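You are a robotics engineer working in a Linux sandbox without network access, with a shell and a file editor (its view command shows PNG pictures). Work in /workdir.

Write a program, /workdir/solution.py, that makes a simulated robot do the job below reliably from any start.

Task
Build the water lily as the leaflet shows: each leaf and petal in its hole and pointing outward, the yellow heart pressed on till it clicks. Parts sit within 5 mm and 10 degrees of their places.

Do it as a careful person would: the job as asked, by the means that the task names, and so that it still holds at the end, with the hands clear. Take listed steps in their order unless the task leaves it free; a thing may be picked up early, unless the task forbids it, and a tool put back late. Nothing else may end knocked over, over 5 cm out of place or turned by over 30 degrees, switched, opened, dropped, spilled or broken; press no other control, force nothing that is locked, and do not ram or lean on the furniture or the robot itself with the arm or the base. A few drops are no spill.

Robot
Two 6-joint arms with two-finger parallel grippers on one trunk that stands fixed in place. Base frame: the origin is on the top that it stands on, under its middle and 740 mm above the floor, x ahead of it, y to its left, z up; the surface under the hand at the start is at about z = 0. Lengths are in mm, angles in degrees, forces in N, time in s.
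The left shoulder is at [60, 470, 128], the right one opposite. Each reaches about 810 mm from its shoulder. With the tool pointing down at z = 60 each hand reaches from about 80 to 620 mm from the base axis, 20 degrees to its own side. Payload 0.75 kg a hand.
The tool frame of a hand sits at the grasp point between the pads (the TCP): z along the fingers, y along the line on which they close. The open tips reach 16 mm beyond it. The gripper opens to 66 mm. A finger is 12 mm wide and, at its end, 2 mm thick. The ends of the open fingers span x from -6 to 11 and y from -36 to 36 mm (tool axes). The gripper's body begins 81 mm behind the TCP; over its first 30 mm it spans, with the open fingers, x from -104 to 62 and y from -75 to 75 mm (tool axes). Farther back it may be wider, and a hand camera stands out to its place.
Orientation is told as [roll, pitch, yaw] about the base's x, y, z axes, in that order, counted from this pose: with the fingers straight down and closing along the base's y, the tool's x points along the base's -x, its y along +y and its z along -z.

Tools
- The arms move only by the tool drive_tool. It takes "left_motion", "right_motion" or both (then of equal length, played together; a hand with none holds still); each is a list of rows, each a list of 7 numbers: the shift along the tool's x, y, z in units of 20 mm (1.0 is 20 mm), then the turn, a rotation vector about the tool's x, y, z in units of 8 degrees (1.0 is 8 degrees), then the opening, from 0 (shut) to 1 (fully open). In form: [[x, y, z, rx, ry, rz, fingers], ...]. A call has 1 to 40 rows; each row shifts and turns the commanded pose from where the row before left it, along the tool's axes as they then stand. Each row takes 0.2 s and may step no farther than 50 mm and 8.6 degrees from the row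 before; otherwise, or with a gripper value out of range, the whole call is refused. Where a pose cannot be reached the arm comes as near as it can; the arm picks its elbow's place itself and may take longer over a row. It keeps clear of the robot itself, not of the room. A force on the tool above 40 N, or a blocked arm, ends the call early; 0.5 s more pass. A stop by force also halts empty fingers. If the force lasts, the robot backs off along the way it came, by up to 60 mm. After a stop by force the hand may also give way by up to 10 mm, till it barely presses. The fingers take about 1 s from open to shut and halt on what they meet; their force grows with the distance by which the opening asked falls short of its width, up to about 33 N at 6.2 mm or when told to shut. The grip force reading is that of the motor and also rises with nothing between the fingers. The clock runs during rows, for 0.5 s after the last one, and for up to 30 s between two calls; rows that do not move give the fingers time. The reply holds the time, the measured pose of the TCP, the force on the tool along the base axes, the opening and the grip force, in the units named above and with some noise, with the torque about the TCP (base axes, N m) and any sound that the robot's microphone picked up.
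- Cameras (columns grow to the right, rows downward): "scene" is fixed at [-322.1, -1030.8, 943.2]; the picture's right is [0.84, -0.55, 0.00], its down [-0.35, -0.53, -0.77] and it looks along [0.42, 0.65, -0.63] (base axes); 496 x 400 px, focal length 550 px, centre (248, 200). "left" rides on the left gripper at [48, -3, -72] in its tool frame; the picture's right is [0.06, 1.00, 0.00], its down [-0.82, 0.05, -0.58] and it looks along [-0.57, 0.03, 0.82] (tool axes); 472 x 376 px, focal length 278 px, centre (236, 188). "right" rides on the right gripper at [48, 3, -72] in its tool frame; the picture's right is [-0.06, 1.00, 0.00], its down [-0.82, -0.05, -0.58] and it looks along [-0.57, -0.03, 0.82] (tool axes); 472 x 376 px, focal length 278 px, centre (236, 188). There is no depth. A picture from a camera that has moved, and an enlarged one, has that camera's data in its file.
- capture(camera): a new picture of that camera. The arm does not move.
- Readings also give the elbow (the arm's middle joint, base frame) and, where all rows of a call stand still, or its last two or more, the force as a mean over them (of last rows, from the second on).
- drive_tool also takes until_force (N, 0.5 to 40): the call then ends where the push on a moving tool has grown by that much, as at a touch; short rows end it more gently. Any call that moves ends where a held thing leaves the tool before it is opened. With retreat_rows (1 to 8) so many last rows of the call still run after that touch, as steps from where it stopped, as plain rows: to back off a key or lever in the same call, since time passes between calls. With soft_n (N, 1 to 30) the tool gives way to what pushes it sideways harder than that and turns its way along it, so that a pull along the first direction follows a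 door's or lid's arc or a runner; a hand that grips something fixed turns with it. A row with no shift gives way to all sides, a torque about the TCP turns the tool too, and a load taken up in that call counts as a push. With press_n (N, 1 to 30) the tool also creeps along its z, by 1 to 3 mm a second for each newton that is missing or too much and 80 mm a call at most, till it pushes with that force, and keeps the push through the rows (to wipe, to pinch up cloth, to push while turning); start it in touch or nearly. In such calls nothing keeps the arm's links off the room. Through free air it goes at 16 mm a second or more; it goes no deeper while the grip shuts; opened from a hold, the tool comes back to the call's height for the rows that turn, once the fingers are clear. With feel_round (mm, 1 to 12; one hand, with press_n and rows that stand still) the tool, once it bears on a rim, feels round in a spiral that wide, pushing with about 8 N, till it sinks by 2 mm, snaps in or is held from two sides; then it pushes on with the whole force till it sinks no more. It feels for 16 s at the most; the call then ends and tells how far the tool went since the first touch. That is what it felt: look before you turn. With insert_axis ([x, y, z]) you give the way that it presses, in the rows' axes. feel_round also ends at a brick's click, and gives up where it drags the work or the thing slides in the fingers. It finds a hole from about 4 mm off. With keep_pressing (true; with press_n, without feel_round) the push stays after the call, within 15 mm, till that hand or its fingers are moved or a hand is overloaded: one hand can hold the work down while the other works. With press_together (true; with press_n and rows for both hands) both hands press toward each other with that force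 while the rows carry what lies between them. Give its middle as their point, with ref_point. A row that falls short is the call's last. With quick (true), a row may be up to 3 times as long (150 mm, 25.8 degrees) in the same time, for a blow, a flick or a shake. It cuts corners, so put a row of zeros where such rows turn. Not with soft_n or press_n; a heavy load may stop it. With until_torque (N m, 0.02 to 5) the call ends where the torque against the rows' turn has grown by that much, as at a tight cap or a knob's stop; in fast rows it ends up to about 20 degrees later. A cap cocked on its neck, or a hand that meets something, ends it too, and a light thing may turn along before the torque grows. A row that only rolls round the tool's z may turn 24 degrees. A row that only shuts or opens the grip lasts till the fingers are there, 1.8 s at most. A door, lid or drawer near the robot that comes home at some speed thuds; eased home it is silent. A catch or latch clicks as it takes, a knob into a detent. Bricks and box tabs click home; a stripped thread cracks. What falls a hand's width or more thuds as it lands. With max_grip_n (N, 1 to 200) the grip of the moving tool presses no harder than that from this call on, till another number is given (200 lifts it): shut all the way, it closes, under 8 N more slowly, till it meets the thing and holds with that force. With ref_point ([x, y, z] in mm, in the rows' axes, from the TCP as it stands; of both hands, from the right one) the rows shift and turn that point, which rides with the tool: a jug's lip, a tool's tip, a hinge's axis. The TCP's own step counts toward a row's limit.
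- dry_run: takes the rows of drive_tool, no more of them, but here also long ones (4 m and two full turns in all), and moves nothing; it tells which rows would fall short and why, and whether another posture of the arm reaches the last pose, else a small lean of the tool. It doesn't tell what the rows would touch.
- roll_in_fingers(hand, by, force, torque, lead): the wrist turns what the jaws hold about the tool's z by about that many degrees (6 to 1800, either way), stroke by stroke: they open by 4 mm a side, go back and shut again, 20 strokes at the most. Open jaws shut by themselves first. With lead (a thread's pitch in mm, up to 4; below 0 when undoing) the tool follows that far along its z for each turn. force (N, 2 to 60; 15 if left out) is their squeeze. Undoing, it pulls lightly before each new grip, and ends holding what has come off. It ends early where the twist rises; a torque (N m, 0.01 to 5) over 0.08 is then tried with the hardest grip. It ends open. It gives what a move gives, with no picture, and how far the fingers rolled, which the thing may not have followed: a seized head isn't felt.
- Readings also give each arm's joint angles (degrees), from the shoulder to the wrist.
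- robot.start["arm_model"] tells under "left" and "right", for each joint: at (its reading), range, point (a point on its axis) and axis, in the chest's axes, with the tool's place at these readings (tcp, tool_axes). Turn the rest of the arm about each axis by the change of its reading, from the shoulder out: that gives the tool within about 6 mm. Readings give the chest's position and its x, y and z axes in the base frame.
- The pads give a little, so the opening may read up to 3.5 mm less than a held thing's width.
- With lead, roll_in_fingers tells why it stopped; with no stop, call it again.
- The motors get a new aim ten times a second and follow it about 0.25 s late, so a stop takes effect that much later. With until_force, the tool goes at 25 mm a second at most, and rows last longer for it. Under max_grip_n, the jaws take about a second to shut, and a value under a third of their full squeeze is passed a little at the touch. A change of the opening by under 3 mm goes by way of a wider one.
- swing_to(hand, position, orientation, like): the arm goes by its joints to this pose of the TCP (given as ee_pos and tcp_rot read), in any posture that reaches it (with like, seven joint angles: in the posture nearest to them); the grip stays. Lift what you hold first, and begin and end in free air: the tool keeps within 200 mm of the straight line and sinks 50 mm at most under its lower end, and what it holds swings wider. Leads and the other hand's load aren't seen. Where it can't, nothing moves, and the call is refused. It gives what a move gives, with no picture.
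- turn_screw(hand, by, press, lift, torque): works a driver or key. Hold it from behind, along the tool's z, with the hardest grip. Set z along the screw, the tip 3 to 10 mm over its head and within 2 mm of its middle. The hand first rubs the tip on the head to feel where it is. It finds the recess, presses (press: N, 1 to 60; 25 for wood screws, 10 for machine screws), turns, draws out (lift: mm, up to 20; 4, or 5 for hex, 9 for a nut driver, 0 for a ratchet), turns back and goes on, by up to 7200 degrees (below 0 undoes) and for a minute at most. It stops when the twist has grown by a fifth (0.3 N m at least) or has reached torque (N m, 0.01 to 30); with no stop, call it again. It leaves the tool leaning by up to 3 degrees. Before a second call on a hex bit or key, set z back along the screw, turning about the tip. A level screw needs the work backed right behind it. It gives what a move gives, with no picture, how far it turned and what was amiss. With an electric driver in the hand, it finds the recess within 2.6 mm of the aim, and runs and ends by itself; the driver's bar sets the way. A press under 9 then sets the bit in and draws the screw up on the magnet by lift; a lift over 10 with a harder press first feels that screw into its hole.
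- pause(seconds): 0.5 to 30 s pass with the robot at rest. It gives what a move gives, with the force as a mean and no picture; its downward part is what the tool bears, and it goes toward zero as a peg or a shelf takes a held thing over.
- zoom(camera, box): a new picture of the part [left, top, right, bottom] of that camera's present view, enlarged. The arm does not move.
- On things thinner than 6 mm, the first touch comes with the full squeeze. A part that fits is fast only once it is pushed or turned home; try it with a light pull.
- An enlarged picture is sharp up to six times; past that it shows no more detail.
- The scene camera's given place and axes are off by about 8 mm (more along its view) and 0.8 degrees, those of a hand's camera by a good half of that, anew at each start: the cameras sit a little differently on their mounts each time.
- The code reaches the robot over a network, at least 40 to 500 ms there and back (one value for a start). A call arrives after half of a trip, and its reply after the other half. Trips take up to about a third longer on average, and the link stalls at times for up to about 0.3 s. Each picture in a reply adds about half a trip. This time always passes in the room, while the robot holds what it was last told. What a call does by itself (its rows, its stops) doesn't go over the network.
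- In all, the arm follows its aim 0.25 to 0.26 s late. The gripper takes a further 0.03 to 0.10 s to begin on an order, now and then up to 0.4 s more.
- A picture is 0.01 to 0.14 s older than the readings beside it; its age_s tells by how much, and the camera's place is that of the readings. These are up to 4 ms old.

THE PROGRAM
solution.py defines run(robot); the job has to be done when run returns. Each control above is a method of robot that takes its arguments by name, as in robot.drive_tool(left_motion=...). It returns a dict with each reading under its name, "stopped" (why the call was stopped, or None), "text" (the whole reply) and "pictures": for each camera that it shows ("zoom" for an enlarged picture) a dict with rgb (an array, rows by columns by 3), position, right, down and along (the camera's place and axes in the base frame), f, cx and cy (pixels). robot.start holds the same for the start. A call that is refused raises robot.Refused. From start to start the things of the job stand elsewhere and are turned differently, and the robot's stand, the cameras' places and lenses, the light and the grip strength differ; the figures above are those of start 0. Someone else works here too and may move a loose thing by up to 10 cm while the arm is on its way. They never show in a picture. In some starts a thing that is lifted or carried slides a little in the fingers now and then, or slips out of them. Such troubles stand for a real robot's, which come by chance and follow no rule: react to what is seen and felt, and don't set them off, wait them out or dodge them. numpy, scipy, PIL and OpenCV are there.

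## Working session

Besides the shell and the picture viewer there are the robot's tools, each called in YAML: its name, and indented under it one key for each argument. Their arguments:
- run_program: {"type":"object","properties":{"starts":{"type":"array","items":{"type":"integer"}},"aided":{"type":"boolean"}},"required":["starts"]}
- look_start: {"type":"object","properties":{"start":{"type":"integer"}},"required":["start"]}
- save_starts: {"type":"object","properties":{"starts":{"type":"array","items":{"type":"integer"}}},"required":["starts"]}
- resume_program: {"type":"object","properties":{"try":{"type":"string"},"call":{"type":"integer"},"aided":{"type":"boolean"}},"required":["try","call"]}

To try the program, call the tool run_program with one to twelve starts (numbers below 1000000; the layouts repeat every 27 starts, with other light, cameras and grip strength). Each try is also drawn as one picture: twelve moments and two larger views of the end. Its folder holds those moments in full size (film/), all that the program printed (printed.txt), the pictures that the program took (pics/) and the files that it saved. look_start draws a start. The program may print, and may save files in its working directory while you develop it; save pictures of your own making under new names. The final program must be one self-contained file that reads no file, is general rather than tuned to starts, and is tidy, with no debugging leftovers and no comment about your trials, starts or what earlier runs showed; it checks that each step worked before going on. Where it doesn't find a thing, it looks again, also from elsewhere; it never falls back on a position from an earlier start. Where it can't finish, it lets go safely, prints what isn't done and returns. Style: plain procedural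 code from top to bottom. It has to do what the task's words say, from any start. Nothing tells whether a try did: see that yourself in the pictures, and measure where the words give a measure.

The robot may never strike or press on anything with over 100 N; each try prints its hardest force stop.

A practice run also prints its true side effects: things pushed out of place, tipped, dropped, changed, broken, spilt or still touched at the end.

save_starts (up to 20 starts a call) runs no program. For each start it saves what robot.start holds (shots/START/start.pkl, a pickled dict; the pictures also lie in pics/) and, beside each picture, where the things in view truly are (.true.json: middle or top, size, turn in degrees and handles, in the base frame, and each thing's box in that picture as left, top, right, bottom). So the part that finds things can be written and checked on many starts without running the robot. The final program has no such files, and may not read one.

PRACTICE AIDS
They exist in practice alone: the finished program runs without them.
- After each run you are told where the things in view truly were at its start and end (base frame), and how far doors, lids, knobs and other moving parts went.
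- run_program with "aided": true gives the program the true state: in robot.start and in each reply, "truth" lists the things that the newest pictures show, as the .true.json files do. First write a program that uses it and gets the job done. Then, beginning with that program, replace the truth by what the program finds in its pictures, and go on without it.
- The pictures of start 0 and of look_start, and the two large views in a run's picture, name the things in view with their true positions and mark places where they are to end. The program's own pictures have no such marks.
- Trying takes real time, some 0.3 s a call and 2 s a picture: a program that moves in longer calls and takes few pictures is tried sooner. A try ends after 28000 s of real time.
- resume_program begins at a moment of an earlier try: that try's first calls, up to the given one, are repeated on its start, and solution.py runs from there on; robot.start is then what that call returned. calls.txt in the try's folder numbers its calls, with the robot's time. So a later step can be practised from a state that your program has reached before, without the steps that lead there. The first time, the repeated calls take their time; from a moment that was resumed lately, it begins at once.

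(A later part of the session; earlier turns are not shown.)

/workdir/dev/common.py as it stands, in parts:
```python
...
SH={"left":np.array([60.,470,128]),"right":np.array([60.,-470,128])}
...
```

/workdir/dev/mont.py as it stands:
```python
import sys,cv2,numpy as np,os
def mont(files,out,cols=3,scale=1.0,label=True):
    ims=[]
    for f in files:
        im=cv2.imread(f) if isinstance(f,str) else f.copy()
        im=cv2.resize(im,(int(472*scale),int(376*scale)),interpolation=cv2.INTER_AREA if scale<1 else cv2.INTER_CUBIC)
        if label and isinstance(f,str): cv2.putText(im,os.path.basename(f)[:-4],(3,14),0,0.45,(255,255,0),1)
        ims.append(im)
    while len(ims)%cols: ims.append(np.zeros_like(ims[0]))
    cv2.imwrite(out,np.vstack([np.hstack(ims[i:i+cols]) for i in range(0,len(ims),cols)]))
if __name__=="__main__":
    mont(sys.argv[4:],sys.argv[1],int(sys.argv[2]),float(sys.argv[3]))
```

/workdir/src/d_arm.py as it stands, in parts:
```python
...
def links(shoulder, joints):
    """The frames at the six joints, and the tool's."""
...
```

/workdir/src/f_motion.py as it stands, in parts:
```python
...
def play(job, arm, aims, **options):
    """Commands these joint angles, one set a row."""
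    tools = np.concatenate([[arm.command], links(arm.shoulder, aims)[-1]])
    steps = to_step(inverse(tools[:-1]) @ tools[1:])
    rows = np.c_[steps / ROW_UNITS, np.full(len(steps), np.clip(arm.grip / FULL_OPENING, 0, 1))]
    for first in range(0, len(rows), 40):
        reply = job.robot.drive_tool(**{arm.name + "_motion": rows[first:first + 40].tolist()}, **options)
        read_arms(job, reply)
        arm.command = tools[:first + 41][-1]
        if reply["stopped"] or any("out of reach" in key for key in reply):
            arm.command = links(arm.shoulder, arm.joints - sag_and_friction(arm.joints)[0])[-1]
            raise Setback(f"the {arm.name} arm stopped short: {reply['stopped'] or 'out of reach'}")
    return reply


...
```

run_program:
  starts: [108,111,114,116,117,118,119,120,121,123,127,134]
  aided: true

```text
start 108: the program ran to its end; ended at 208 s after 94 calls; force stops 0; side effects: none; picture: runs/009_start108/film.png
truly, at the start (base frame, mm): lily pad middle [367.0, -130.0, 23.0], turned -56.0 degrees; lily leaf middle [259.0, -464.0, 24.0], turned 11.0 degrees; lily leaf middle [429.0, -357.0, 13.0], turned 37.0 degrees; large petal middle [424.0, 17.0, 18.0], turned 125.0 degrees; large petal middle [314.0, 169.0, 11.0], turned -31.0 degrees; large petal middle [298.0, 281.0, 11.0], turned -84.0 degrees; large petal middle [146.0, 200.0, 3.0], turned -63.0 degrees; large petal middle [339.0, 434.0, 3.0], turned -40.0 degrees; small petal middle [209.0, -54.0, 4.0], turned -24.0 degrees; small petal middle [346.0, -545.0, 4.0], turned 41.0 degrees; small petal middle [221.0, -351.0, 8.0], turned -53.0 degrees; small petal middle [485.0, -268.0, 4.0], turned -39.0 degrees; small petal middle [220.0, -570.0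, 4.0], turned 88.0 degrees; lily heart middle [426.0, 282.0, 26.0], turned -146.0 degrees; petal board middle [350.0, 170.0, 12.0], turned -85.0 degrees; leaf board middle [345.0, -395.0, 12.0], turned -90.0 degrees
truly, at the end (base frame, mm): lily pad middle [367.0, -130.0, 23.0], turned -56.0 degrees; lily leaf middle [259.0, -464.0, 24.0], turned 11.0 degrees; lily leaf middle [220.0, -215.0, 5.0], turned -180.0 degrees; lily leaf middle [429.0, -357.0, 13.0], turned 37.0 degrees; large petal middle [424.0, 17.0, 18.0], turned 125.0 degrees; large petal middle [314.0, 169.0, 11.0], turned -31.0 degrees; large petal middle [298.0, 281.0, 11.0], turned -84.0 degrees; large petal middle [146.0, 200.0, 3.0], turned -63.0 degrees; large petal middle [339.0, 434.0, 3.0], turned -40.0 degrees; small petal middle [209.0, -54.0, 4.0], turned -24.0 degrees; small petal middle [346.0, -545.0, 4.0], turned 41.0 degrees; small petal middle [221.0, -351.0, 8.0], turned -53.0 degrees; small petal middle [485.0, -268.0, 4.0], turned -39.0 degrees; small petal middle [220.0, -570.0, 4.0], turned 88.0 degrees; lily heart middle [426.0, 282.0, 26.0], turned -146.0 degrees; leaf board middle [345.0, -395.0, 12.0], turned -90.0 degrees
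the left arm stopped short: stopped in row 7 (left hand): the arm was blocked (hand on something outside); the commanded pose is now the measured one
the left arm stopped short: stopped in row 5 (left hand): the arm was blocked; the commanded pose is now the measured one
[('cork block', [615.0, 510.0, 18.0], [110.0, 60.0, 35.0], -102.0), ('cd spindle', [625.0, -730.0, 43.0], [132.0, 132.0, 85.0], 90.0)]

start 111: the program ran to its end; ended at 192 s after 90 calls; force stops 0; side effects: none; picture: runs/009_start111/film.png
truly, at the start (base frame, mm): lily pad middle [414.0, 31.0, 23.0], turned 85.0 degrees; lily leaf middle [261.0, 76.0, 5.0], turned -31.0 degrees; lily leaf middle [291.0, -181.0, 13.0], turned -177.0 degrees; lily leaf middle [112.0, -285.0, 5.0], turned -99.0 degrees; large petal middle [263.0, 503.0, 8.0], turned 68.0 degrees; large petal middle [156.0, 200.0, 3.0], turned 92.0 degrees; large petal middle [452.0, 321.0, 11.0], turned 177.0 degrees; large petal middle [420.0, 511.0, 8.0], turned 36.0 degrees; large petal middle [117.0, 288.0, 3.0], turned 72.0 degrees; small petal middle [320.0, 173.0, 4.0], turned -62.0 degrees; small petal middle [200.0, -212.0, 12.0], turned -179.0 degrees; small petal middle [277.0, -374.0, 4.0], turned 105.0 degrees; small petal middle [448.0, -134.0, 8.0], turned 123.0 degrees; small petal middle [163.0, -51.0, 4.0], turned 67.0 degrees; lily heart middle [305.0, 380.0, 26.0], turned 41.0 degrees; leaf board middle [345.0, -195.0, 12.0], turned -90.0 degrees
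truly, at the end (base frame, mm): lily pad middle [414.0, 31.0, 23.0], turned 85.0 degrees; lily leaf middle [261.0, 76.0, 5.0], turned -31.0 degrees; lily leaf middle [291.0, -181.0, 13.0], turned -177.0 degrees; lily leaf middle [112.0, -285.0, 5.0], turned -99.0 degrees; large petal middle [263.0, 503.0, 8.0], turned 68.0 degrees; large petal middle [156.0, 200.0, 3.0], turned 92.0 degrees; large petal middle [452.0, 321.0, 11.0], turned 177.0 degrees; large petal middle [117.0, 288.0, 3.0], turned 72.0 degrees; small petal middle [320.0, 173.0, 4.0], turned -62.0 degrees; small petal middle [200.0, -212.0, 12.0], turned -179.0 degrees; small petal middle [277.0, -374.0, 4.0], turned 105.0 degrees; small petal middle [448.0, -134.0, 8.0], turned 123.0 degrees; small petal middle [163.0, -51.0, 4.0], turned 67.0 degrees; lily heart middle [305.0, 380.0, 26.0], turned 41.0 degrees; leaf board middle [345.0, -195.0, 12.0], turned -90.0 degrees; petal board middle [354.0, 382.0, 12.0], turned -89.0 degrees
[('cork block', [615.0, 710.0, 18.0], [110.0, 60.0, 35.0], -102.0)]

start 114: the program ran to its end; ended at 191 s after 90 calls; force stops 1, the hardest at 40 N; side effects: none; picture: runs/009_start114/film.png
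truly, at the start (base frame, mm): lily pad middle [379.0, 45.0, 23.0], turned 95.0 degrees; lily leaf middle [354.0, -245.0, 13.0], turned 102.0 degrees; lily leaf middle [440.0, -375.0, 9.0], turned 157.0 degrees; lily leaf middle [511.0, -173.0, 12.0], turned 164.0 degrees; large petal middle [178.0, 324.0, 3.0], turned 170.0 degrees; large petal middle [165.0, 57.0, 3.0], turned 171.0 degrees; large petal middle [142.0, 163.0, 3.0], turned 107.0 degrees; large petal middle [444.0, 396.0, 11.0], turned -105.0 degrees; large petal middle [219.0, 453.0, 3.0], turned 93.0 degrees; small petal middle [170.0, -306.0, 4.0], turned 131.0 degrees; small petal middle [280.0, -397.0, 12.0], turned -74.0 degrees; small petal middle [311.0, -441.0, 4.0], turned -115.0 degrees; small petal middle [247.0, -2.0, 4.0], turned -61.0 degrees; small petal middle [199.0, -106.0, 4.0], turned 121.0 degrees; lily heart middle [417.0, 184.0, 18.0], turned -7.0 degrees; leaf board middle [345.0, -245.0, 12.0], turned -90.0 degrees
truly, at the end (base frame, mm): lily pad middle [379.0, 45.0, 23.0], turned 95.0 degrees; lily leaf middle [440.0, -375.0, 9.0], turned 157.0 degrees; lily leaf middle [511.0, -173.0, 12.0], turned 164.0 degrees; large petal middle [178.0, 324.0, 3.0], turned 170.0 degrees; large petal middle [165.0, 57.0, 3.0], turned 171.0 degrees; large petal middle [142.0, 163.0, 3.0], turned 107.0 degrees; large petal middle [444.0, 396.0, 11.0], turned -105.0 degrees; large petal middle [219.0, 453.0, 3.0], turned 93.0 degrees; small petal middle [170.0, -306.0, 4.0], turned 131.0 degrees; small petal middle [280.0, -397.0, 12.0], turned -74.0 degrees; small petal middle [311.0, -441.0, 4.0], turned -115.0 degrees; small petal middle [247.0, -2.0, 4.0], turned -61.0 degrees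; small petal middle [199.0, -106.0, 4.0], turned 121.0 degrees; lily heart middle [417.0, 184.0, 18.0], turned -7.0 degrees; leaf board middle [345.0, -245.0, 12.0], turned -90.0 degrees; petal board middle [373.0, 339.0, 12.0], turned -91.0 degrees
the left arm stopped short: stopped in row 6 (left hand): the force on the tool passed its limit at 40 N (the readings are from after the stop); the commanded pose is now the measured one
[('cork block', [615.0, 660.0, 18.0], [110.0, 60.0, 35.0], -102.0), ('cd spindle', [625.0, -580.0, 43.0], [132.0, 132.0, 85.0], 90.0)]

start 116: the program ran to its end; ended at 203 s after 98 calls; force stops 0; side effects: none; picture: runs/009_start116/film.png
truly, at the start (base frame, mm): lily pad middle [317.0, 117.0, 23.0], turned -3.0 degrees; lily leaf middle [92.0, -190.0, 5.0], turned -132.0 degrees; lily leaf middle [359.0, -167.0, 20.0], turned 90.0 degrees; large petal middle [309.0, 481.0, 8.0], turned -9.0 degrees; large petal middle [78.0, 338.0, 3.0], turned 2.0 degrees; large petal middle [385.0, 257.0, 9.0], turned 112.0 degrees; large petal middle [281.0, 360.0, 11.0], turned 164.0 degrees; small petal middle [176.0, -137.0, 20.0], turned 71.0 degrees; small petal middle [194.0, -21.0, 4.0], turned -162.0 degrees; small petal middle [450.0, -203.0, 4.0], turned -95.0 degrees; small petal middle [273.0, -127.0, 12.0], turned -173.0 degrees; lily heart middle [228.0, 436.0, 26.0], turned -55.0 degrees; leaf board middle [295.0, -195.0, 12.0], turned -90.0 degrees; lily leaflet middle [556.0, 143.0, 133.0], turned -86.0 degrees; petal board middle [306.0, 379.0, 12.0], turned -90.0 degrees
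truly, at the end (base frame, mm): lily pad middle [317.0, 117.0, 23.0], turned -3.0 degrees; lily leaf middle [170.0, -287.0, 8.0], turned -40.0 degrees; lily leaf middle [92.0, -190.0, 5.0], turned -132.0 degrees; lily leaf middle [359.0, -167.0, 20.0], turned 90.0 degrees; large petal middle [309.0, 481.0, 8.0], turned -9.0 degrees; large petal middle [78.0, 338.0, 3.0], turned 2.0 degrees; large petal middle [385.0, 257.0, 9.0], turned 112.0 degrees; large petal middle [281.0, 360.0, 11.0], turned 164.0 degrees; small petal middle [176.0, -137.0, 20.0], turned 71.0 degrees; small petal middle [194.0, -21.0, 4.0], turned -162.0 degrees; small petal middle [450.0, -203.0, 4.0], turned -95.0 degrees; small petal middle [273.0, -127.0, 12.0], turned -173.0 degrees; small petal middle [212.0, -215.0, 21.0], turned 164.0 degrees; lily heart middle [228.0, 436.0, 26.0], turned -55.0 degrees; leaf board middle [295.0, -195.0, 12.0], turned -90.0 degrees; petal board middle [306.0, 379.0, 12.0], turned -90.0 degrees
[('cork block', [565.0, 710.0, 18.0], [110.0, 60.0, 35.0], -102.0), ('cd spindle', [575.0, -530.0, 43.0], [132.0, 132.0, 85.0], 90.0)]

start 117: the program ran to its end; ended at 185 s after 90 calls; force stops 0; side effects: none; picture: runs/009_start117/film.png
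truly, at the start (base frame, mm): lily pad middle [305.0, 140.0, 23.0], turned -89.0 degrees; lily leaf middle [163.0, 179.0, 5.0], turned 27.0 degrees; lily leaf middle [344.0, -259.0, 10.0], turned 149.0 degrees; lily leaf middle [317.0, -155.0, 24.0], turned 8.0 degrees; large petal middle [184.0, 376.0, 8.0], turned 101.0 degrees; large petal middle [118.0, 293.0, 3.0], turned 56.0 degrees; large petal middle [389.0, 287.0, 7.0], turned 51.0 degrees; small petal middle [265.0, -33.0, 8.0], turned 171.0 degrees; small petal middle [380.0, -18.0, 9.0], turned -40.0 degrees; small petal middle [192.0, 38.0, 4.0], turned -148.0 degrees; small petal middle [281.0, -324.0, 4.0], turned -74.0 degrees; small petal middle [163.0, -236.0, 8.0], turned -113.0 degrees; lily heart middle [416.0, 57.0, 18.0], turned 177.0 degrees; leaf board middle [295.0, -145.0, 12.0], turned -90.0 degrees; lily leaflet middle [574.0, 25.0, 133.0], turned -93.0 degrees; petal board middle [295.0, 425.0, 12.0], turned -90.0 degrees
truly, at the end (base frame, mm): lily pad middle [305.0, 140.0, 23.0], turned -89.0 degrees; lily leaf middle [163.0, 179.0, 5.0], turned 27.0 degrees; lily leaf middle [344.0, -259.0, 10.0], turned 149.0 degrees; lily leaf middle [317.0, -155.0, 24.0], turned 8.0 degrees; large petal middle [184.0, 376.0, 8.0], turned 101.0 degrees; large petal middle [118.0, 293.0, 3.0], turned 56.0 degrees; large petal middle [389.0, 287.0, 7.0], turned 51.0 degrees; small petal middle [265.0, -33.0, 8.0], turned 171.0 degrees; small petal middle [380.0, -18.0, 9.0], turned -40.0 degrees; small petal middle [192.0, 38.0, 4.0], turned -148.0 degrees; small petal middle [281.0, -324.0, 4.0], turned -74.0 degrees; small petal middle [163.0, -236.0, 8.0], turned -113.0 degrees; lily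 heart middle [416.0, 57.0, 18.0], turned 177.0 degrees; leaf board middle [295.0, -145.0, 12.0], turned -90.0 degrees; petal board middle [295.0, 425.0, 12.0], turned -90.0 degrees; lily leaflet middle [574.0, 25.0, 133.0], turned -93.0 degrees
[('cd spindle', [575.0, -480.0, 43.0], [132.0, 132.0, 85.0], 90.0), ('cork block', [565.0, 760.0, 18.0], [110.0, 60.0, 35.0], -102.0)]

start 118: the program ran to its end; ended at 221 s after 88 calls; force stops 0; side effects: none; picture: runs/009_start118/film.png
truly, at the start (base frame, mm): lily pad middle [364.0, 159.0, 23.0], turned 151.0 degrees; lily leaf middle [177.0, -47.0, 5.0], turned 17.0 degrees; lily leaf middle [214.0, -371.0, 5.0], turned 107.0 degrees; lily leaf middle [304.0, -93.0, 13.0], turned -109.0 degrees; large petal middle [457.0, 402.0, 8.0], turned -53.0 degrees; large petal middle [317.0, 611.0, 3.0], turned -54.0 degrees; large petal middle [457.0, 496.0, 8.0], turned -65.0 degrees; large petal middle [196.0, 184.0, 3.0], turned -161.0 degrees; large petal middle [218.0, 362.0, 17.0], turned 91.0 degrees; small petal middle [207.0, -203.0, 4.0], turned -166.0 degrees; small petal middle [220.0, 53.0, 4.0], turned -176.0 degrees; small petal middle [443.0, -317.0, 4.0], turned -175.0 degrees; small petal middle [467.0, -76.0, 9.0], turned -80.0 degrees; small petal middle [290.0, -276.0, 8.0], turned 28.0 degrees; lily heart middle [189.0, 290.0, 18.0], turned 124.0 degrees; leaf board middle [345.0, -145.0, 12.0], turned -90.0 degrees
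truly, at the end (base frame, mm): lily pad middle [364.0, 159.0, 23.0], turned 151.0 degrees; lily leaf middle [177.0, -47.0, 5.0], turned 17.0 degrees; lily leaf middle [214.0, -371.0, 5.0], turned 107.0 degrees; lily leaf middle [304.0, -93.0, 13.0], turned -109.0 degrees; large petal middle [457.0, 402.0, 8.0], turned -53.0 degrees; large petal middle [317.0, 611.0, 3.0], turned -54.0 degrees; large petal middle [457.0, 496.0, 8.0], turned -65.0 degrees; large petal middle [196.0, 184.0, 3.0], turned -161.0 degrees; large petal middle [218.0, 362.0, 17.0], turned 91.0 degrees; small petal middle [207.0, -203.0, 4.0], turned -166.0 degrees; small petal middle [220.0, 53.0, 4.0], turned -176.0 degrees; small petal middle [443.0, -317.0, 4.0], turned -175.0 degrees; small petal middle [467.0, -76.0, 9.0], turned -80.0 degrees; small petal middle [290.0, -276.0, 8.0], turned 28.0 degrees; lily heart middle [189.0, 290.0, 18.0], turned 124.0 degrees; leaf board middle [345.0, -145.0, 12.0], turned -90.0 degrees
[('cd spindle', [625.0, -480.0, 43.0], [132.0, 132.0, 85.0], 90.0), ('cork block', [615.0, 760.0, 18.0], [110.0, 60.0, 35.0], -102.0)]

start 119: the program ran to its end; ended at 188 s after 94 calls; force stops 1, the hardest at 40 N; side effects: none; picture: runs/009_start119/film.png
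truly, at the start (base frame, mm): lily pad middle [334.0, 41.0, 23.0], turned -67.0 degrees; lily leaf middle [90.0, 90.0, 5.0], turned 76.0 degrees; lily leaf middle [251.0, -348.0, 10.0], turned -175.0 degrees; lily leaf middle [455.0, -303.0, 16.0], turned 115.0 degrees; large petal middle [187.0, 240.0, 3.0], turned 2.0 degrees; large petal middle [270.0, 347.0, 11.0], turned -107.0 degrees; large petal middle [379.0, 197.0, 3.0], turned 94.0 degrees; large petal middle [4.0, 303.0, 3.0], turned 108.0 degrees; large petal middle [378.0, 319.0, 31.0], turned -78.0 degrees; small petal middle [176.0, -83.0, 4.0], turned -95.0 degrees; small petal middle [331.0, -454.0, 4.0], turned 156.0 degrees; small petal middle [141.0, 28.0, 4.0], turned 41.0 degrees; small petal middle [175.0, -198.0, 8.0], turned -23.0 degrees; small petal middle [380.0, -129.0, 8.0], turned -152.0 degrees; lily heart middle [262.0, 192.0, 18.0], turned -122.0 degrees; leaf board middle [295.0, -245.0, 12.0], turned -90.0 degrees
truly, at the end (base frame, mm): lily pad middle [334.0, 41.0, 23.0], turned -67.0 degrees; lily leaf middle [90.0, 90.0, 5.0], turned 76.0 degrees; lily leaf middle [251.0, -348.0, 10.0], turned -175.0 degrees; lily leaf middle [455.0, -303.0, 16.0], turned 115.0 degrees; large petal middle [187.0, 240.0, 3.0], turned 2.0 degrees; large petal middle [270.0, 347.0, 11.0], turned -107.0 degrees; large petal middle [379.0, 197.0, 3.0], turned 94.0 degrees; large petal middle [378.0, 319.0, 31.0], turned -78.0 degrees; small petal middle [176.0, -83.0, 4.0], turned -95.0 degrees; small petal middle [331.0, -454.0, 4.0], turned 156.0 degrees; small petal middle [141.0, 28.0, 4.0], turned 41.0 degrees; small petal middle [175.0, -198.0, 8.0], turned -23.0 degrees; small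 petal middle [380.0, -129.0, 8.0], turned -152.0 degrees; lily heart middle [262.0, 192.0, 18.0], turned -122.0 degrees; leaf board middle [295.0, -245.0, 12.0], turned -90.0 degrees; lily leaflet middle [575.0, 32.0, 133.0], turned -92.0 degrees
the left arm stopped short: stopped in row 7 (left hand): the force on the tool passed its limit at 40 N (the readings are from after the stop); the commanded pose is now the measured one
[('cork block', [565.0, 660.0, 18.0], [110.0, 60.0, 35.0], -102.0)]

start 120: the program ran to its end; ended at 199 s after 95 calls; force stops 0; side effects: none; picture: runs/009_start120/film.png
truly, at the start (base frame, mm): lily pad middle [393.0, 59.0, 23.0], turned 147.0 degrees; lily leaf middle [342.0, -92.0, 20.0], turned -90.0 degrees; lily leaf middle [180.0, -174.0, 5.0], turned 129.0 degrees; lily leaf middle [429.0, -167.0, 13.0], turned 39.0 degrees; large petal middle [353.0, 496.0, 8.0], turned 1.0 degrees; large petal middle [171.0, 288.0, 3.0], turned -75.0 degrees; large petal middle [478.0, 351.0, 8.0], turned -99.0 degrees; large petal middle [153.0, 179.0, 3.0], turned -150.0 degrees; small petal middle [250.0, 23.0, 4.0], turned -38.0 degrees; small petal middle [225.0, 129.0, 4.0], turned 45.0 degrees; small petal middle [368.0, -333.0, 20.0], turned -94.0 degrees; small petal middle [322.0, -322.0, 9.0], turned 177.0 degrees; small petal middle [171.0, -298.0, 4.0], turned 67.0 degrees; lily heart middle [187.0, -70.0, 18.0], turned 68.0 degrees; leaf board middle [345.0, -195.0, 12.0], turned -90.0 degrees; lily leaflet middle [617.0, 92.0, 133.0], turned -89.0 degrees
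truly, at the end (base frame, mm): lily pad middle [393.0, 59.0, 23.0], turned 147.0 degrees; lily leaf middle [342.0, -92.0, 20.0], turned -90.0 degrees; lily leaf middle [180.0, -174.0, 5.0], turned 129.0 degrees; lily leaf middle [429.0, -167.0, 13.0], turned 39.0 degrees; large petal middle [353.0, 496.0, 8.0], turned 1.0 degrees; large petal middle [467.0, 469.0, 21.0], turned 81.0 degrees; large petal middle [171.0, 288.0, 3.0], turned -75.0 degrees; large petal middle [478.0, 351.0, 8.0], turned -99.0 degrees; large petal middle [153.0, 179.0, 3.0], turned -150.0 degrees; small petal middle [250.0, 23.0, 4.0], turned -38.0 degrees; small petal middle [225.0, 129.0, 4.0], turned 45.0 degrees; small petal middle [368.0, -333.0, 20.0], turned -94.0 degrees; small petal middle [322.0, -322.0, 9.0], turned 177.0 degrees; lily heart middle [187.0, -70.0, 18.0], turned 68.0 degrees; leaf board middle [345.0, -195.0, 12.0], turned -90.0 degrees; petal board middle [360.0, 392.0, 12.0], turned -86.0 degrees
[('cork block', [615.0, 710.0, 18.0], [110.0, 60.0, 35.0], -102.0), ('cd spindle', [625.0, -530.0, 43.0], [132.0, 132.0, 85.0], 90.0)]

start 121: the program ran to its end; ended at 223 s after 89 calls; force stops 0; side effects: none; picture: runs/009_start121/film.png
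truly, at the start (base frame, mm): lily pad middle [219.0, 5.0, 23.0], turned -6.0 degrees; lily leaf middle [72.0, -186.0, 5.0], turned 16.0 degrees; lily leaf middle [303.0, -497.0, 5.0], turned -171.0 degrees; lily leaf middle [212.0, -175.0, 9.0], turned 74.0 degrees; large petal middle [391.0, 485.0, 3.0], turned -59.0 degrees; large petal middle [286.0, 190.0, 26.0], turned 91.0 degrees; large petal middle [96.0, 218.0, 3.0], turned 58.0 degrees; large petal middle [478.0, 86.0, 3.0], turned -16.0 degrees; large petal middle [337.0, 164.0, 7.0], turned 42.0 degrees; small petal middle [405.0, -50.0, 4.0], turned 8.0 degrees; small petal middle [355.0, 65.0, 4.0], turned 38.0 degrees; small petal middle [327.0, -325.0, 12.0], turned 47.0 degrees; small petal middle [300.0, -141.0, 4.0], turned 95.0 degrees; small petal middle [208.0, -245.0, 8.0], turned -91.0 degrees; lily heart middle [477.0, -28.0, 18.0], turned -142.0 degrees; petal board middle [345.0, 275.0, 12.0], turned -90.0 degrees
truly, at the end (base frame, mm): lily pad middle [219.0, 5.0, 23.0], turned -6.0 degrees; lily leaf middle [72.0, -186.0, 5.0], turned 16.0 degrees; lily leaf middle [303.0, -497.0, 5.0], turned -171.0 degrees; lily leaf middle [212.0, -175.0, 9.0], turned 74.0 degrees; large petal middle [391.0, 485.0, 3.0], turned -59.0 degrees; large petal middle [286.0, 190.0, 26.0], turned 91.0 degrees; large petal middle [96.0, 218.0, 3.0], turned 58.0 degrees; large petal middle [478.0, 86.0, 3.0], turned -16.0 degrees; large petal middle [337.0, 164.0, 7.0], turned 42.0 degrees; small petal middle [405.0, -50.0, 4.0], turned 8.0 degrees; small petal middle [355.0, 65.0, 4.0], turned 38.0 degrees; small petal middle [327.0, -325.0, 12.0], turned 47.0 degrees; small petal middle [300.0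, -141.0, 4.0], turned 95.0 degrees; small petal middle [208.0, -245.0, 8.0], turned -91.0 degrees; lily heart middle [477.0, -28.0, 18.0], turned -142.0 degrees; petal board middle [345.0, 275.0, 12.0], turned -90.0 degrees
the left arm stopped short: stopped in row 12 (left hand): the arm was blocked (hand on something outside); the commanded pose is now the measured one
the left arm stopped short: stopped in row 5 (left hand): the arm was blocked; the commanded pose is now the measured one
[('cork block', [615.0, 610.0, 18.0], [110.0, 60.0, 35.0], -102.0), ('cd spindle', [625.0, -630.0, 43.0], [132.0, 132.0, 85.0], 90.0)]

start 123: the program ran to its end; ended at 187 s after 87 calls; force stops 0; side effects: none; picture: runs/009_start123/film.png
truly, at the start (base frame, mm): lily pad middle [212.0, 70.0, 23.0], turned -14.0 degrees; lily leaf middle [364.0, 110.0, 5.0], turned -2.0 degrees; lily leaf middle [494.0, -125.0, 16.0], turned 118.0 degrees; lily leaf middle [459.0, -229.0, 13.0], turned 8.0 degrees; large petal middle [228.0, 453.0, 3.0], turned -165.0 degrees; large petal middle [464.0, 324.0, 11.0], turned -29.0 degrees; large petal middle [175.0, 343.0, 3.0], turned 41.0 degrees; large petal middle [476.0, 127.0, 3.0], turned -42.0 degrees; large petal middle [289.0, 251.0, 9.0], turned 32.0 degrees; small petal middle [362.0, -147.0, 19.0], turned -154.0 degrees; small petal middle [313.0, -227.0, 22.0], turned 157.0 degrees; small petal middle [157.0, -113.0, 4.0], turned 60.0 degrees; small petal middle [168.0, -294.0, 4.0], turned 60.0 degrees; small petal middle [431.0, 16.0, 4.0], turned -58.0 degrees; lily heart middle [379.0, 489.0, 26.0], turned -162.0 degrees; leaf board middle [361.0, -208.0, 12.0], turned -87.0 degrees
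truly, at the end (base frame, mm): lily pad middle [212.0, 70.0, 23.0], turned -14.0 degrees; lily leaf middle [364.0, 110.0, 5.0], turned -2.0 degrees; lily leaf middle [494.0, -125.0, 16.0], turned 118.0 degrees; lily leaf middle [459.0, -229.0, 13.0], turned 8.0 degrees; large petal middle [228.0, 453.0, 3.0], turned -165.0 degrees; large petal middle [464.0, 324.0, 11.0], turned -29.0 degrees; large petal middle [175.0, 343.0, 3.0], turned 41.0 degrees; large petal middle [476.0, 127.0, 3.0], turned -42.0 degrees; large petal middle [289.0, 251.0, 9.0], turned 32.0 degrees; small petal middle [362.0, -147.0, 19.0], turned -154.0 degrees; small petal middle [313.0, -227.0, 22.0], turned 157.0 degrees; small petal middle [157.0, -113.0, 4.0], turned 60.0 degrees; small petal middle [168.0, -294.0, 4.0], turned 60.0 degrees; small petal middle [431.0, 16.0, 4.0], turned -58.0 degrees; lily heart middle [379.0, 489.0, 26.0], turned -162.0 degrees; leaf board middle [361.0, -208.0, 12.0], turned -87.0 degrees
[('cork block', [615.0, 710.0, 18.0], [110.0, 60.0, 35.0], -102.0)]

start 127: the program ran to its end; ended at 229 s after 91 calls; force stops 0; side effects: none; picture: runs/009_start127/film.png
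truly, at the start (base frame, mm): lily pad middle [339.0, 81.0, 23.0], turned -169.0 degrees; lily leaf middle [321.0, -80.0, 8.0], turned 173.0 degrees; lily leaf middle [409.0, -159.0, 13.0], turned 15.0 degrees; lily leaf middle [168.0, -124.0, 5.0], turned 163.0 degrees; large petal middle [327.0, 327.0, 11.0], turned -154.0 degrees; large petal middle [235.0, 496.0, 16.0], turned 131.0 degrees; large petal middle [247.0, 242.0, 8.0], turned -163.0 degrees; large petal middle [398.0, 466.0, 11.0], turned -111.0 degrees; large petal middle [496.0, 293.0, 14.0], turned 133.0 degrees; small petal middle [202.0, -3.0, 4.0], turned 0.0 degrees; small petal middle [442.0, -255.0, 8.0], turned 92.0 degrees; small petal middle [183.0, 37.0, 4.0], turned 117.0 degrees; small petal middle [337.0, -243.0, 12.0], turned -135.0 degrees; lily heart middle [168.0, 147.0, 18.0], turned -120.0 degrees; leaf board middle [345.0, -195.0, 12.0], turned -90.0 degrees; lily leaflet middle [587.0, 38.0, 133.0], turned -90.0 degrees
truly, at the end (base frame, mm): lily pad middle [339.0, 81.0, 23.0], turned -169.0 degrees; lily leaf middle [321.0, -80.0, 8.0], turned 173.0 degrees; lily leaf middle [409.0, -159.0, 13.0], turned 15.0 degrees; lily leaf middle [168.0, -124.0, 5.0], turned 163.0 degrees; large petal middle [327.0, 327.0, 11.0], turned -154.0 degrees; large petal middle [235.0, 496.0, 16.0], turned 131.0 degrees; large petal middle [247.0, 242.0, 8.0], turned -163.0 degrees; large petal middle [398.0, 466.0, 11.0], turned -111.0 degrees; large petal middle [496.0, 293.0, 14.0], turned 133.0 degrees; small petal middle [202.0, -3.0, 4.0], turned 0.0 degrees; small petal middle [442.0, -255.0, 8.0], turned 92.0 degrees; small petal middle [183.0, 37.0, 4.0], turned 117.0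 degrees; small petal middle [293.0, -333.0, 9.0], turned -177.0 degrees; small petal middle [337.0, -243.0, 12.0], turned -135.0 degrees; lily heart middle [168.0, 147.0, 18.0], turned -120.0 degrees; leaf board middle [345.0, -195.0, 12.0], turned -90.0 degrees
[('cork block', [615.0, 710.0, 18.0], [110.0, 60.0, 35.0], -102.0), ('cd spindle', [625.0, -530.0, 43.0], [132.0, 132.0, 85.0], 90.0)]

start 134: the program ran to its end; ended at 183 s after 87 calls; force stops 0; side effects: none; picture: runs/009_start134/film.png
truly, at the start (base frame, mm): lily pad middle [351.0, 87.0, 23.0], turned -83.0 degrees; lily leaf middle [300.0, -235.0, 13.0], turned 171.0 degrees; lily leaf middle [432.0, -169.0, 8.0], turned 89.0 degrees; lily leaf middle [542.0, -370.0, 5.0], turned 175.0 degrees; large petal middle [248.0, 458.0, 17.0], turned -177.0 degrees; large petal middle [499.0, 220.0, 3.0], turned -88.0 degrees; large petal middle [134.0, 324.0, 3.0], turned 9.0 degrees; large petal middle [302.0, 347.0, 11.0], turned -149.0 degrees; large petal middle [144.0, 199.0, 3.0], turned 39.0 degrees; small petal middle [182.0, -249.0, 4.0], turned 128.0 degrees; small petal middle [209.0, -329.0, 4.0], turned 68.0 degrees; small petal middle [212.0, -181.0, 14.0], turned -10.0 degrees; small petal middle [174.0, -60.0, 4.0], turned 146.0 degrees; small petal middle [425.0, -35.0, 4.0], turned -59.0 degrees; lily heart middle [331.0, 596.0, 12.0], turned -27.0 degrees; leaf board middle [345.0, -195.0, 12.0], turned -90.0 degrees
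truly, at the end (base frame, mm): lily pad middle [351.0, 87.0, 23.0], turned -83.0 degrees; lily leaf middle [300.0, -235.0, 13.0], turned 171.0 degrees; lily leaf middle [432.0, -169.0, 8.0], turned 89.0 degrees; lily leaf middle [542.0, -370.0, 5.0], turned 175.0 degrees; large petal middle [248.0, 458.0, 17.0], turned -177.0 degrees; large petal middle [499.0, 220.0, 3.0], turned -88.0 degrees; large petal middle [302.0, 347.0, 11.0], turned -149.0 degrees; large petal middle [144.0, 199.0, 3.0], turned 39.0 degrees; small petal middle [182.0, -249.0, 4.0], turned 128.0 degrees; small petal middle [209.0, -329.0, 4.0], turned 68.0 degrees; small petal middle [212.0, -181.0, 14.0], turned -10.0 degrees; small petal middle [174.0, -60.0, 4.0], turned 146.0 degrees; small petal middle [425.0, -35.0, 4.0], turned -59.0 degrees; lily heart middle [331.0, 596.0, 12.0], turned -27.0 degrees; leaf board middle [345.0, -195.0, 12.0], turned -90.0 degrees; petal board middle [345.0, 375.0, 12.0], turned -90.0 degrees
[('cork block', [615.0, 710.0, 18.0], [110.0, 60.0, 35.0], -102.0), ('cd spindle', [625.0, -530.0, 43.0], [132.0, 132.0, 85.0], 90.0)]
```

```bash
cd /workdir/dev; python - <<'E'
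from common import *
for s in (108,114,119,121):
    L=pickle.load(open(f'../runs/009_start{s}/log.pkl','rb'))
    print(s,' '.join(l['hand'][0]+(l['tag'][0] if isinstance(l['tag'],str) else str(l['tag'][0])) for l in L))
    for l in L[:24]:
        if l['hand']=='left' and s in (114,121): print('  ',l['tag'][0],l['joints'].round(),links(SH['left'],l['joints'])[-1][:3,3].round())
E
grep -v -E "capture|zoom" ../runs/009_start114/calls.txt | tr '\n' ';' | sed 's/drive_tool//g'
```

```text
108 ls ls ls ls rs rs rs rs rs rs rb rp rp rb rb rp lb lp lp lb lb lp l1 l1 l2 l2 l3 l3 l4 l4 l5 l5 r6 r6 r7 r7 r8 r8 r9 r9 r10 r10
114 ls ls ls ls ls rs rs rs rs rs rs rb rp rp rb rb rp lb lp lp lb lb lp l1 l1 l2 l2 l3 l3 l4 l4 r5 r5 r6 r6 r7 r7 r8 r8 r9 r9
   s [  6.   7.  82. -29. 110. -56.] [397. 416. 256.]
   s [ 51.  -0.  92. -33. 101. -67.] [338. 649. 257.]
   s [-28.  11.  78. -36.  92. -85.] [370. 175. 257.]
   s [-60.  -2.  94. -35.  89. -86.] [133. 109. 255.]
   s [-68. -27. 117. -32. 102. -68.] [ 29. 268. 256.]
   b [  -5.    8.  104.  -32.   72. -116.] [427. 337. 130.]
   p [-30.  22.  96. -63.  68. -53.] [378.  97. 138.]
   p [-52.  23.  77. -17.  72. -70.] [326.  45. 140.]
   b [-13.   4. 107.  -6.  87.  26.] [349. 383. 129.]
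   b [-49. -15. 137.  52.  40. 137.] [349. 292. 129.]
   p [-60.  28.  69.  19.  64. 150.] [392.  19. 150.]
   1 [-38. -20. 141.  27.  83.  46.] [223. 453. 111.]
119 ls ls ls ls ls rs rs rs rs rs rs rb rp rp rb rb rp lb lp lp lb lb lp l1 l1 l2 l2 l3 l3 l4 l4 l5 l5 l6 l6 r7 r7 r8 r8 r9 r9 r10 r10
121 ls ls ls ls rs rs rs rs rs rs rb rp rp rb rb rp lb lp lp lb lb lp l1 l1 l2 l2 l3 l3 l4 l4 r5 r5 r6 r6 r7 r7 r8 r8 r9 r9
   s [  6.   8.  81. -29. 109. -56.] [405. 412. 254.]
   s [-28.  13.  75. -36.  92. -85.] [378. 167. 253.]
   s [-60.   1.  92. -35.  89. -86.] [137. 101. 251.]
   s [-69. -24. 116. -32. 102. -68.] [ 30. 259. 252.]
   b [ -15.    7.  107.  -33.   66. -123.] [404. 278. 121.]
   p [-49.  15. 102. -57.  67. -42.] [221.  47. 138.]
   p [-73.  29.  67. -11.  88. -68.] [164.  -3. 135.]
   b [-26.   3. 109.  -9.  84.  14.] [315. 310. 125.]
   b [-60.  -9. 131.  51.  47. 129.] [326. 237. 128.]
   p [-78.  22.  80.  24.  67. 131.] [234. -10. 143.]
   1 [-16.  -5. 128.  42.  57.  84.] [388. 489. 106.]
   1 [ 19.   0. 108.  -1.  72. 113.] [385. 581. 134.]
1 1.3 s swing_to;2 2.1 s swing_to;3 6.1 s ;4 9.7 s ;6 13.3 s ;8 15.2 s ;9 19.6 s ;11 22.5 s ;13 25.0 s ;15 29.0 s ;16 33.2 s ;18 36.1 s ;20 39.7 s ;22 45.6 s ;24 48.7 s ;26 51.3 s ;28 58.0 s ;30 61.8 s ;32 65.5 s ;34 68.5 s ;36 74.2 s ;38 79.0 s ;40 84.3 s ;41 89.5 s ;43 93.4 s ;45 96.6 s ;47 100.1 s ;49 107.9 s ;51 111.0 s ;53 116.6 s ;55 120.5 s ;57 126.3 s ;59 129.0 s ;61 132.4 s ;63 136.1 s ;65 139.2 s ;67 143.0 s ;69 151.7 s ;70 155.1 s ;71 160.1 s ;73 163.3 s ;75 170.7 s ;77 173.2 s ;79 177.0 s ;81 179.7 s ;83 183.5 s ;85 186.2 s ;87 188.5 s ;89 190.9 s ;
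```

View /workdir/runs/009_start114/film.png

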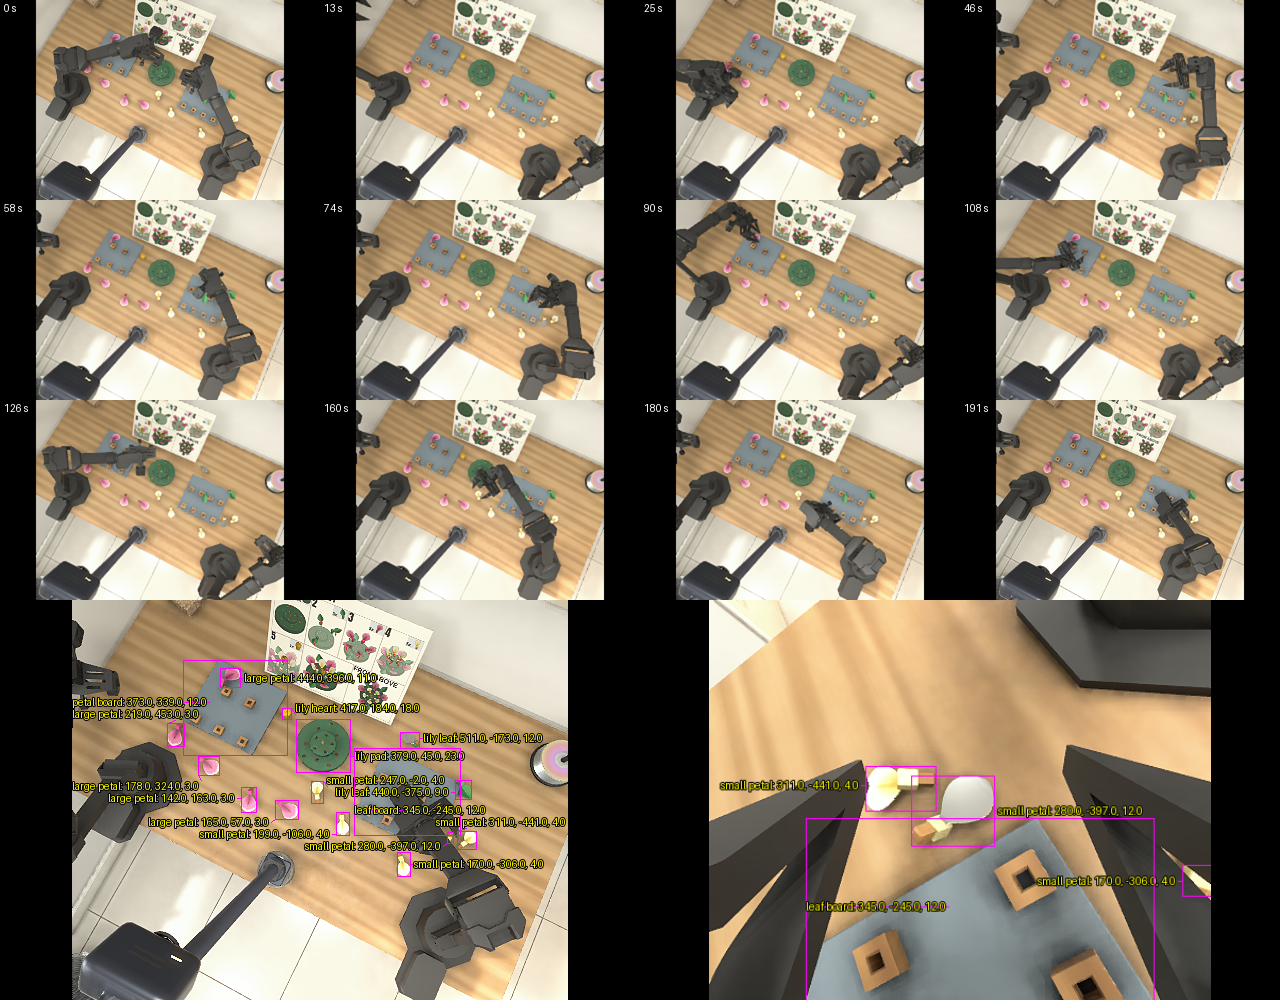

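```bash
cd /workdir/dev; cat >> common.py <<'E'

def dec(p): return dict(p,rgb=cv2.imdecode(p['rgb'],1))
E
python - <<'E'
from common import *
ims=[]
for s,n in ((108,4),(111,12)):
    L=pickle.load(open(f'../runs/009_start{s}/log.pkl','rb'))
    ims+=[dec(l['pic'])['rgb'][...,::-1] for l in L[:n]]
mont(ims,'../tmp/m.png',4,.8)
E
```

```text
(no output)
```

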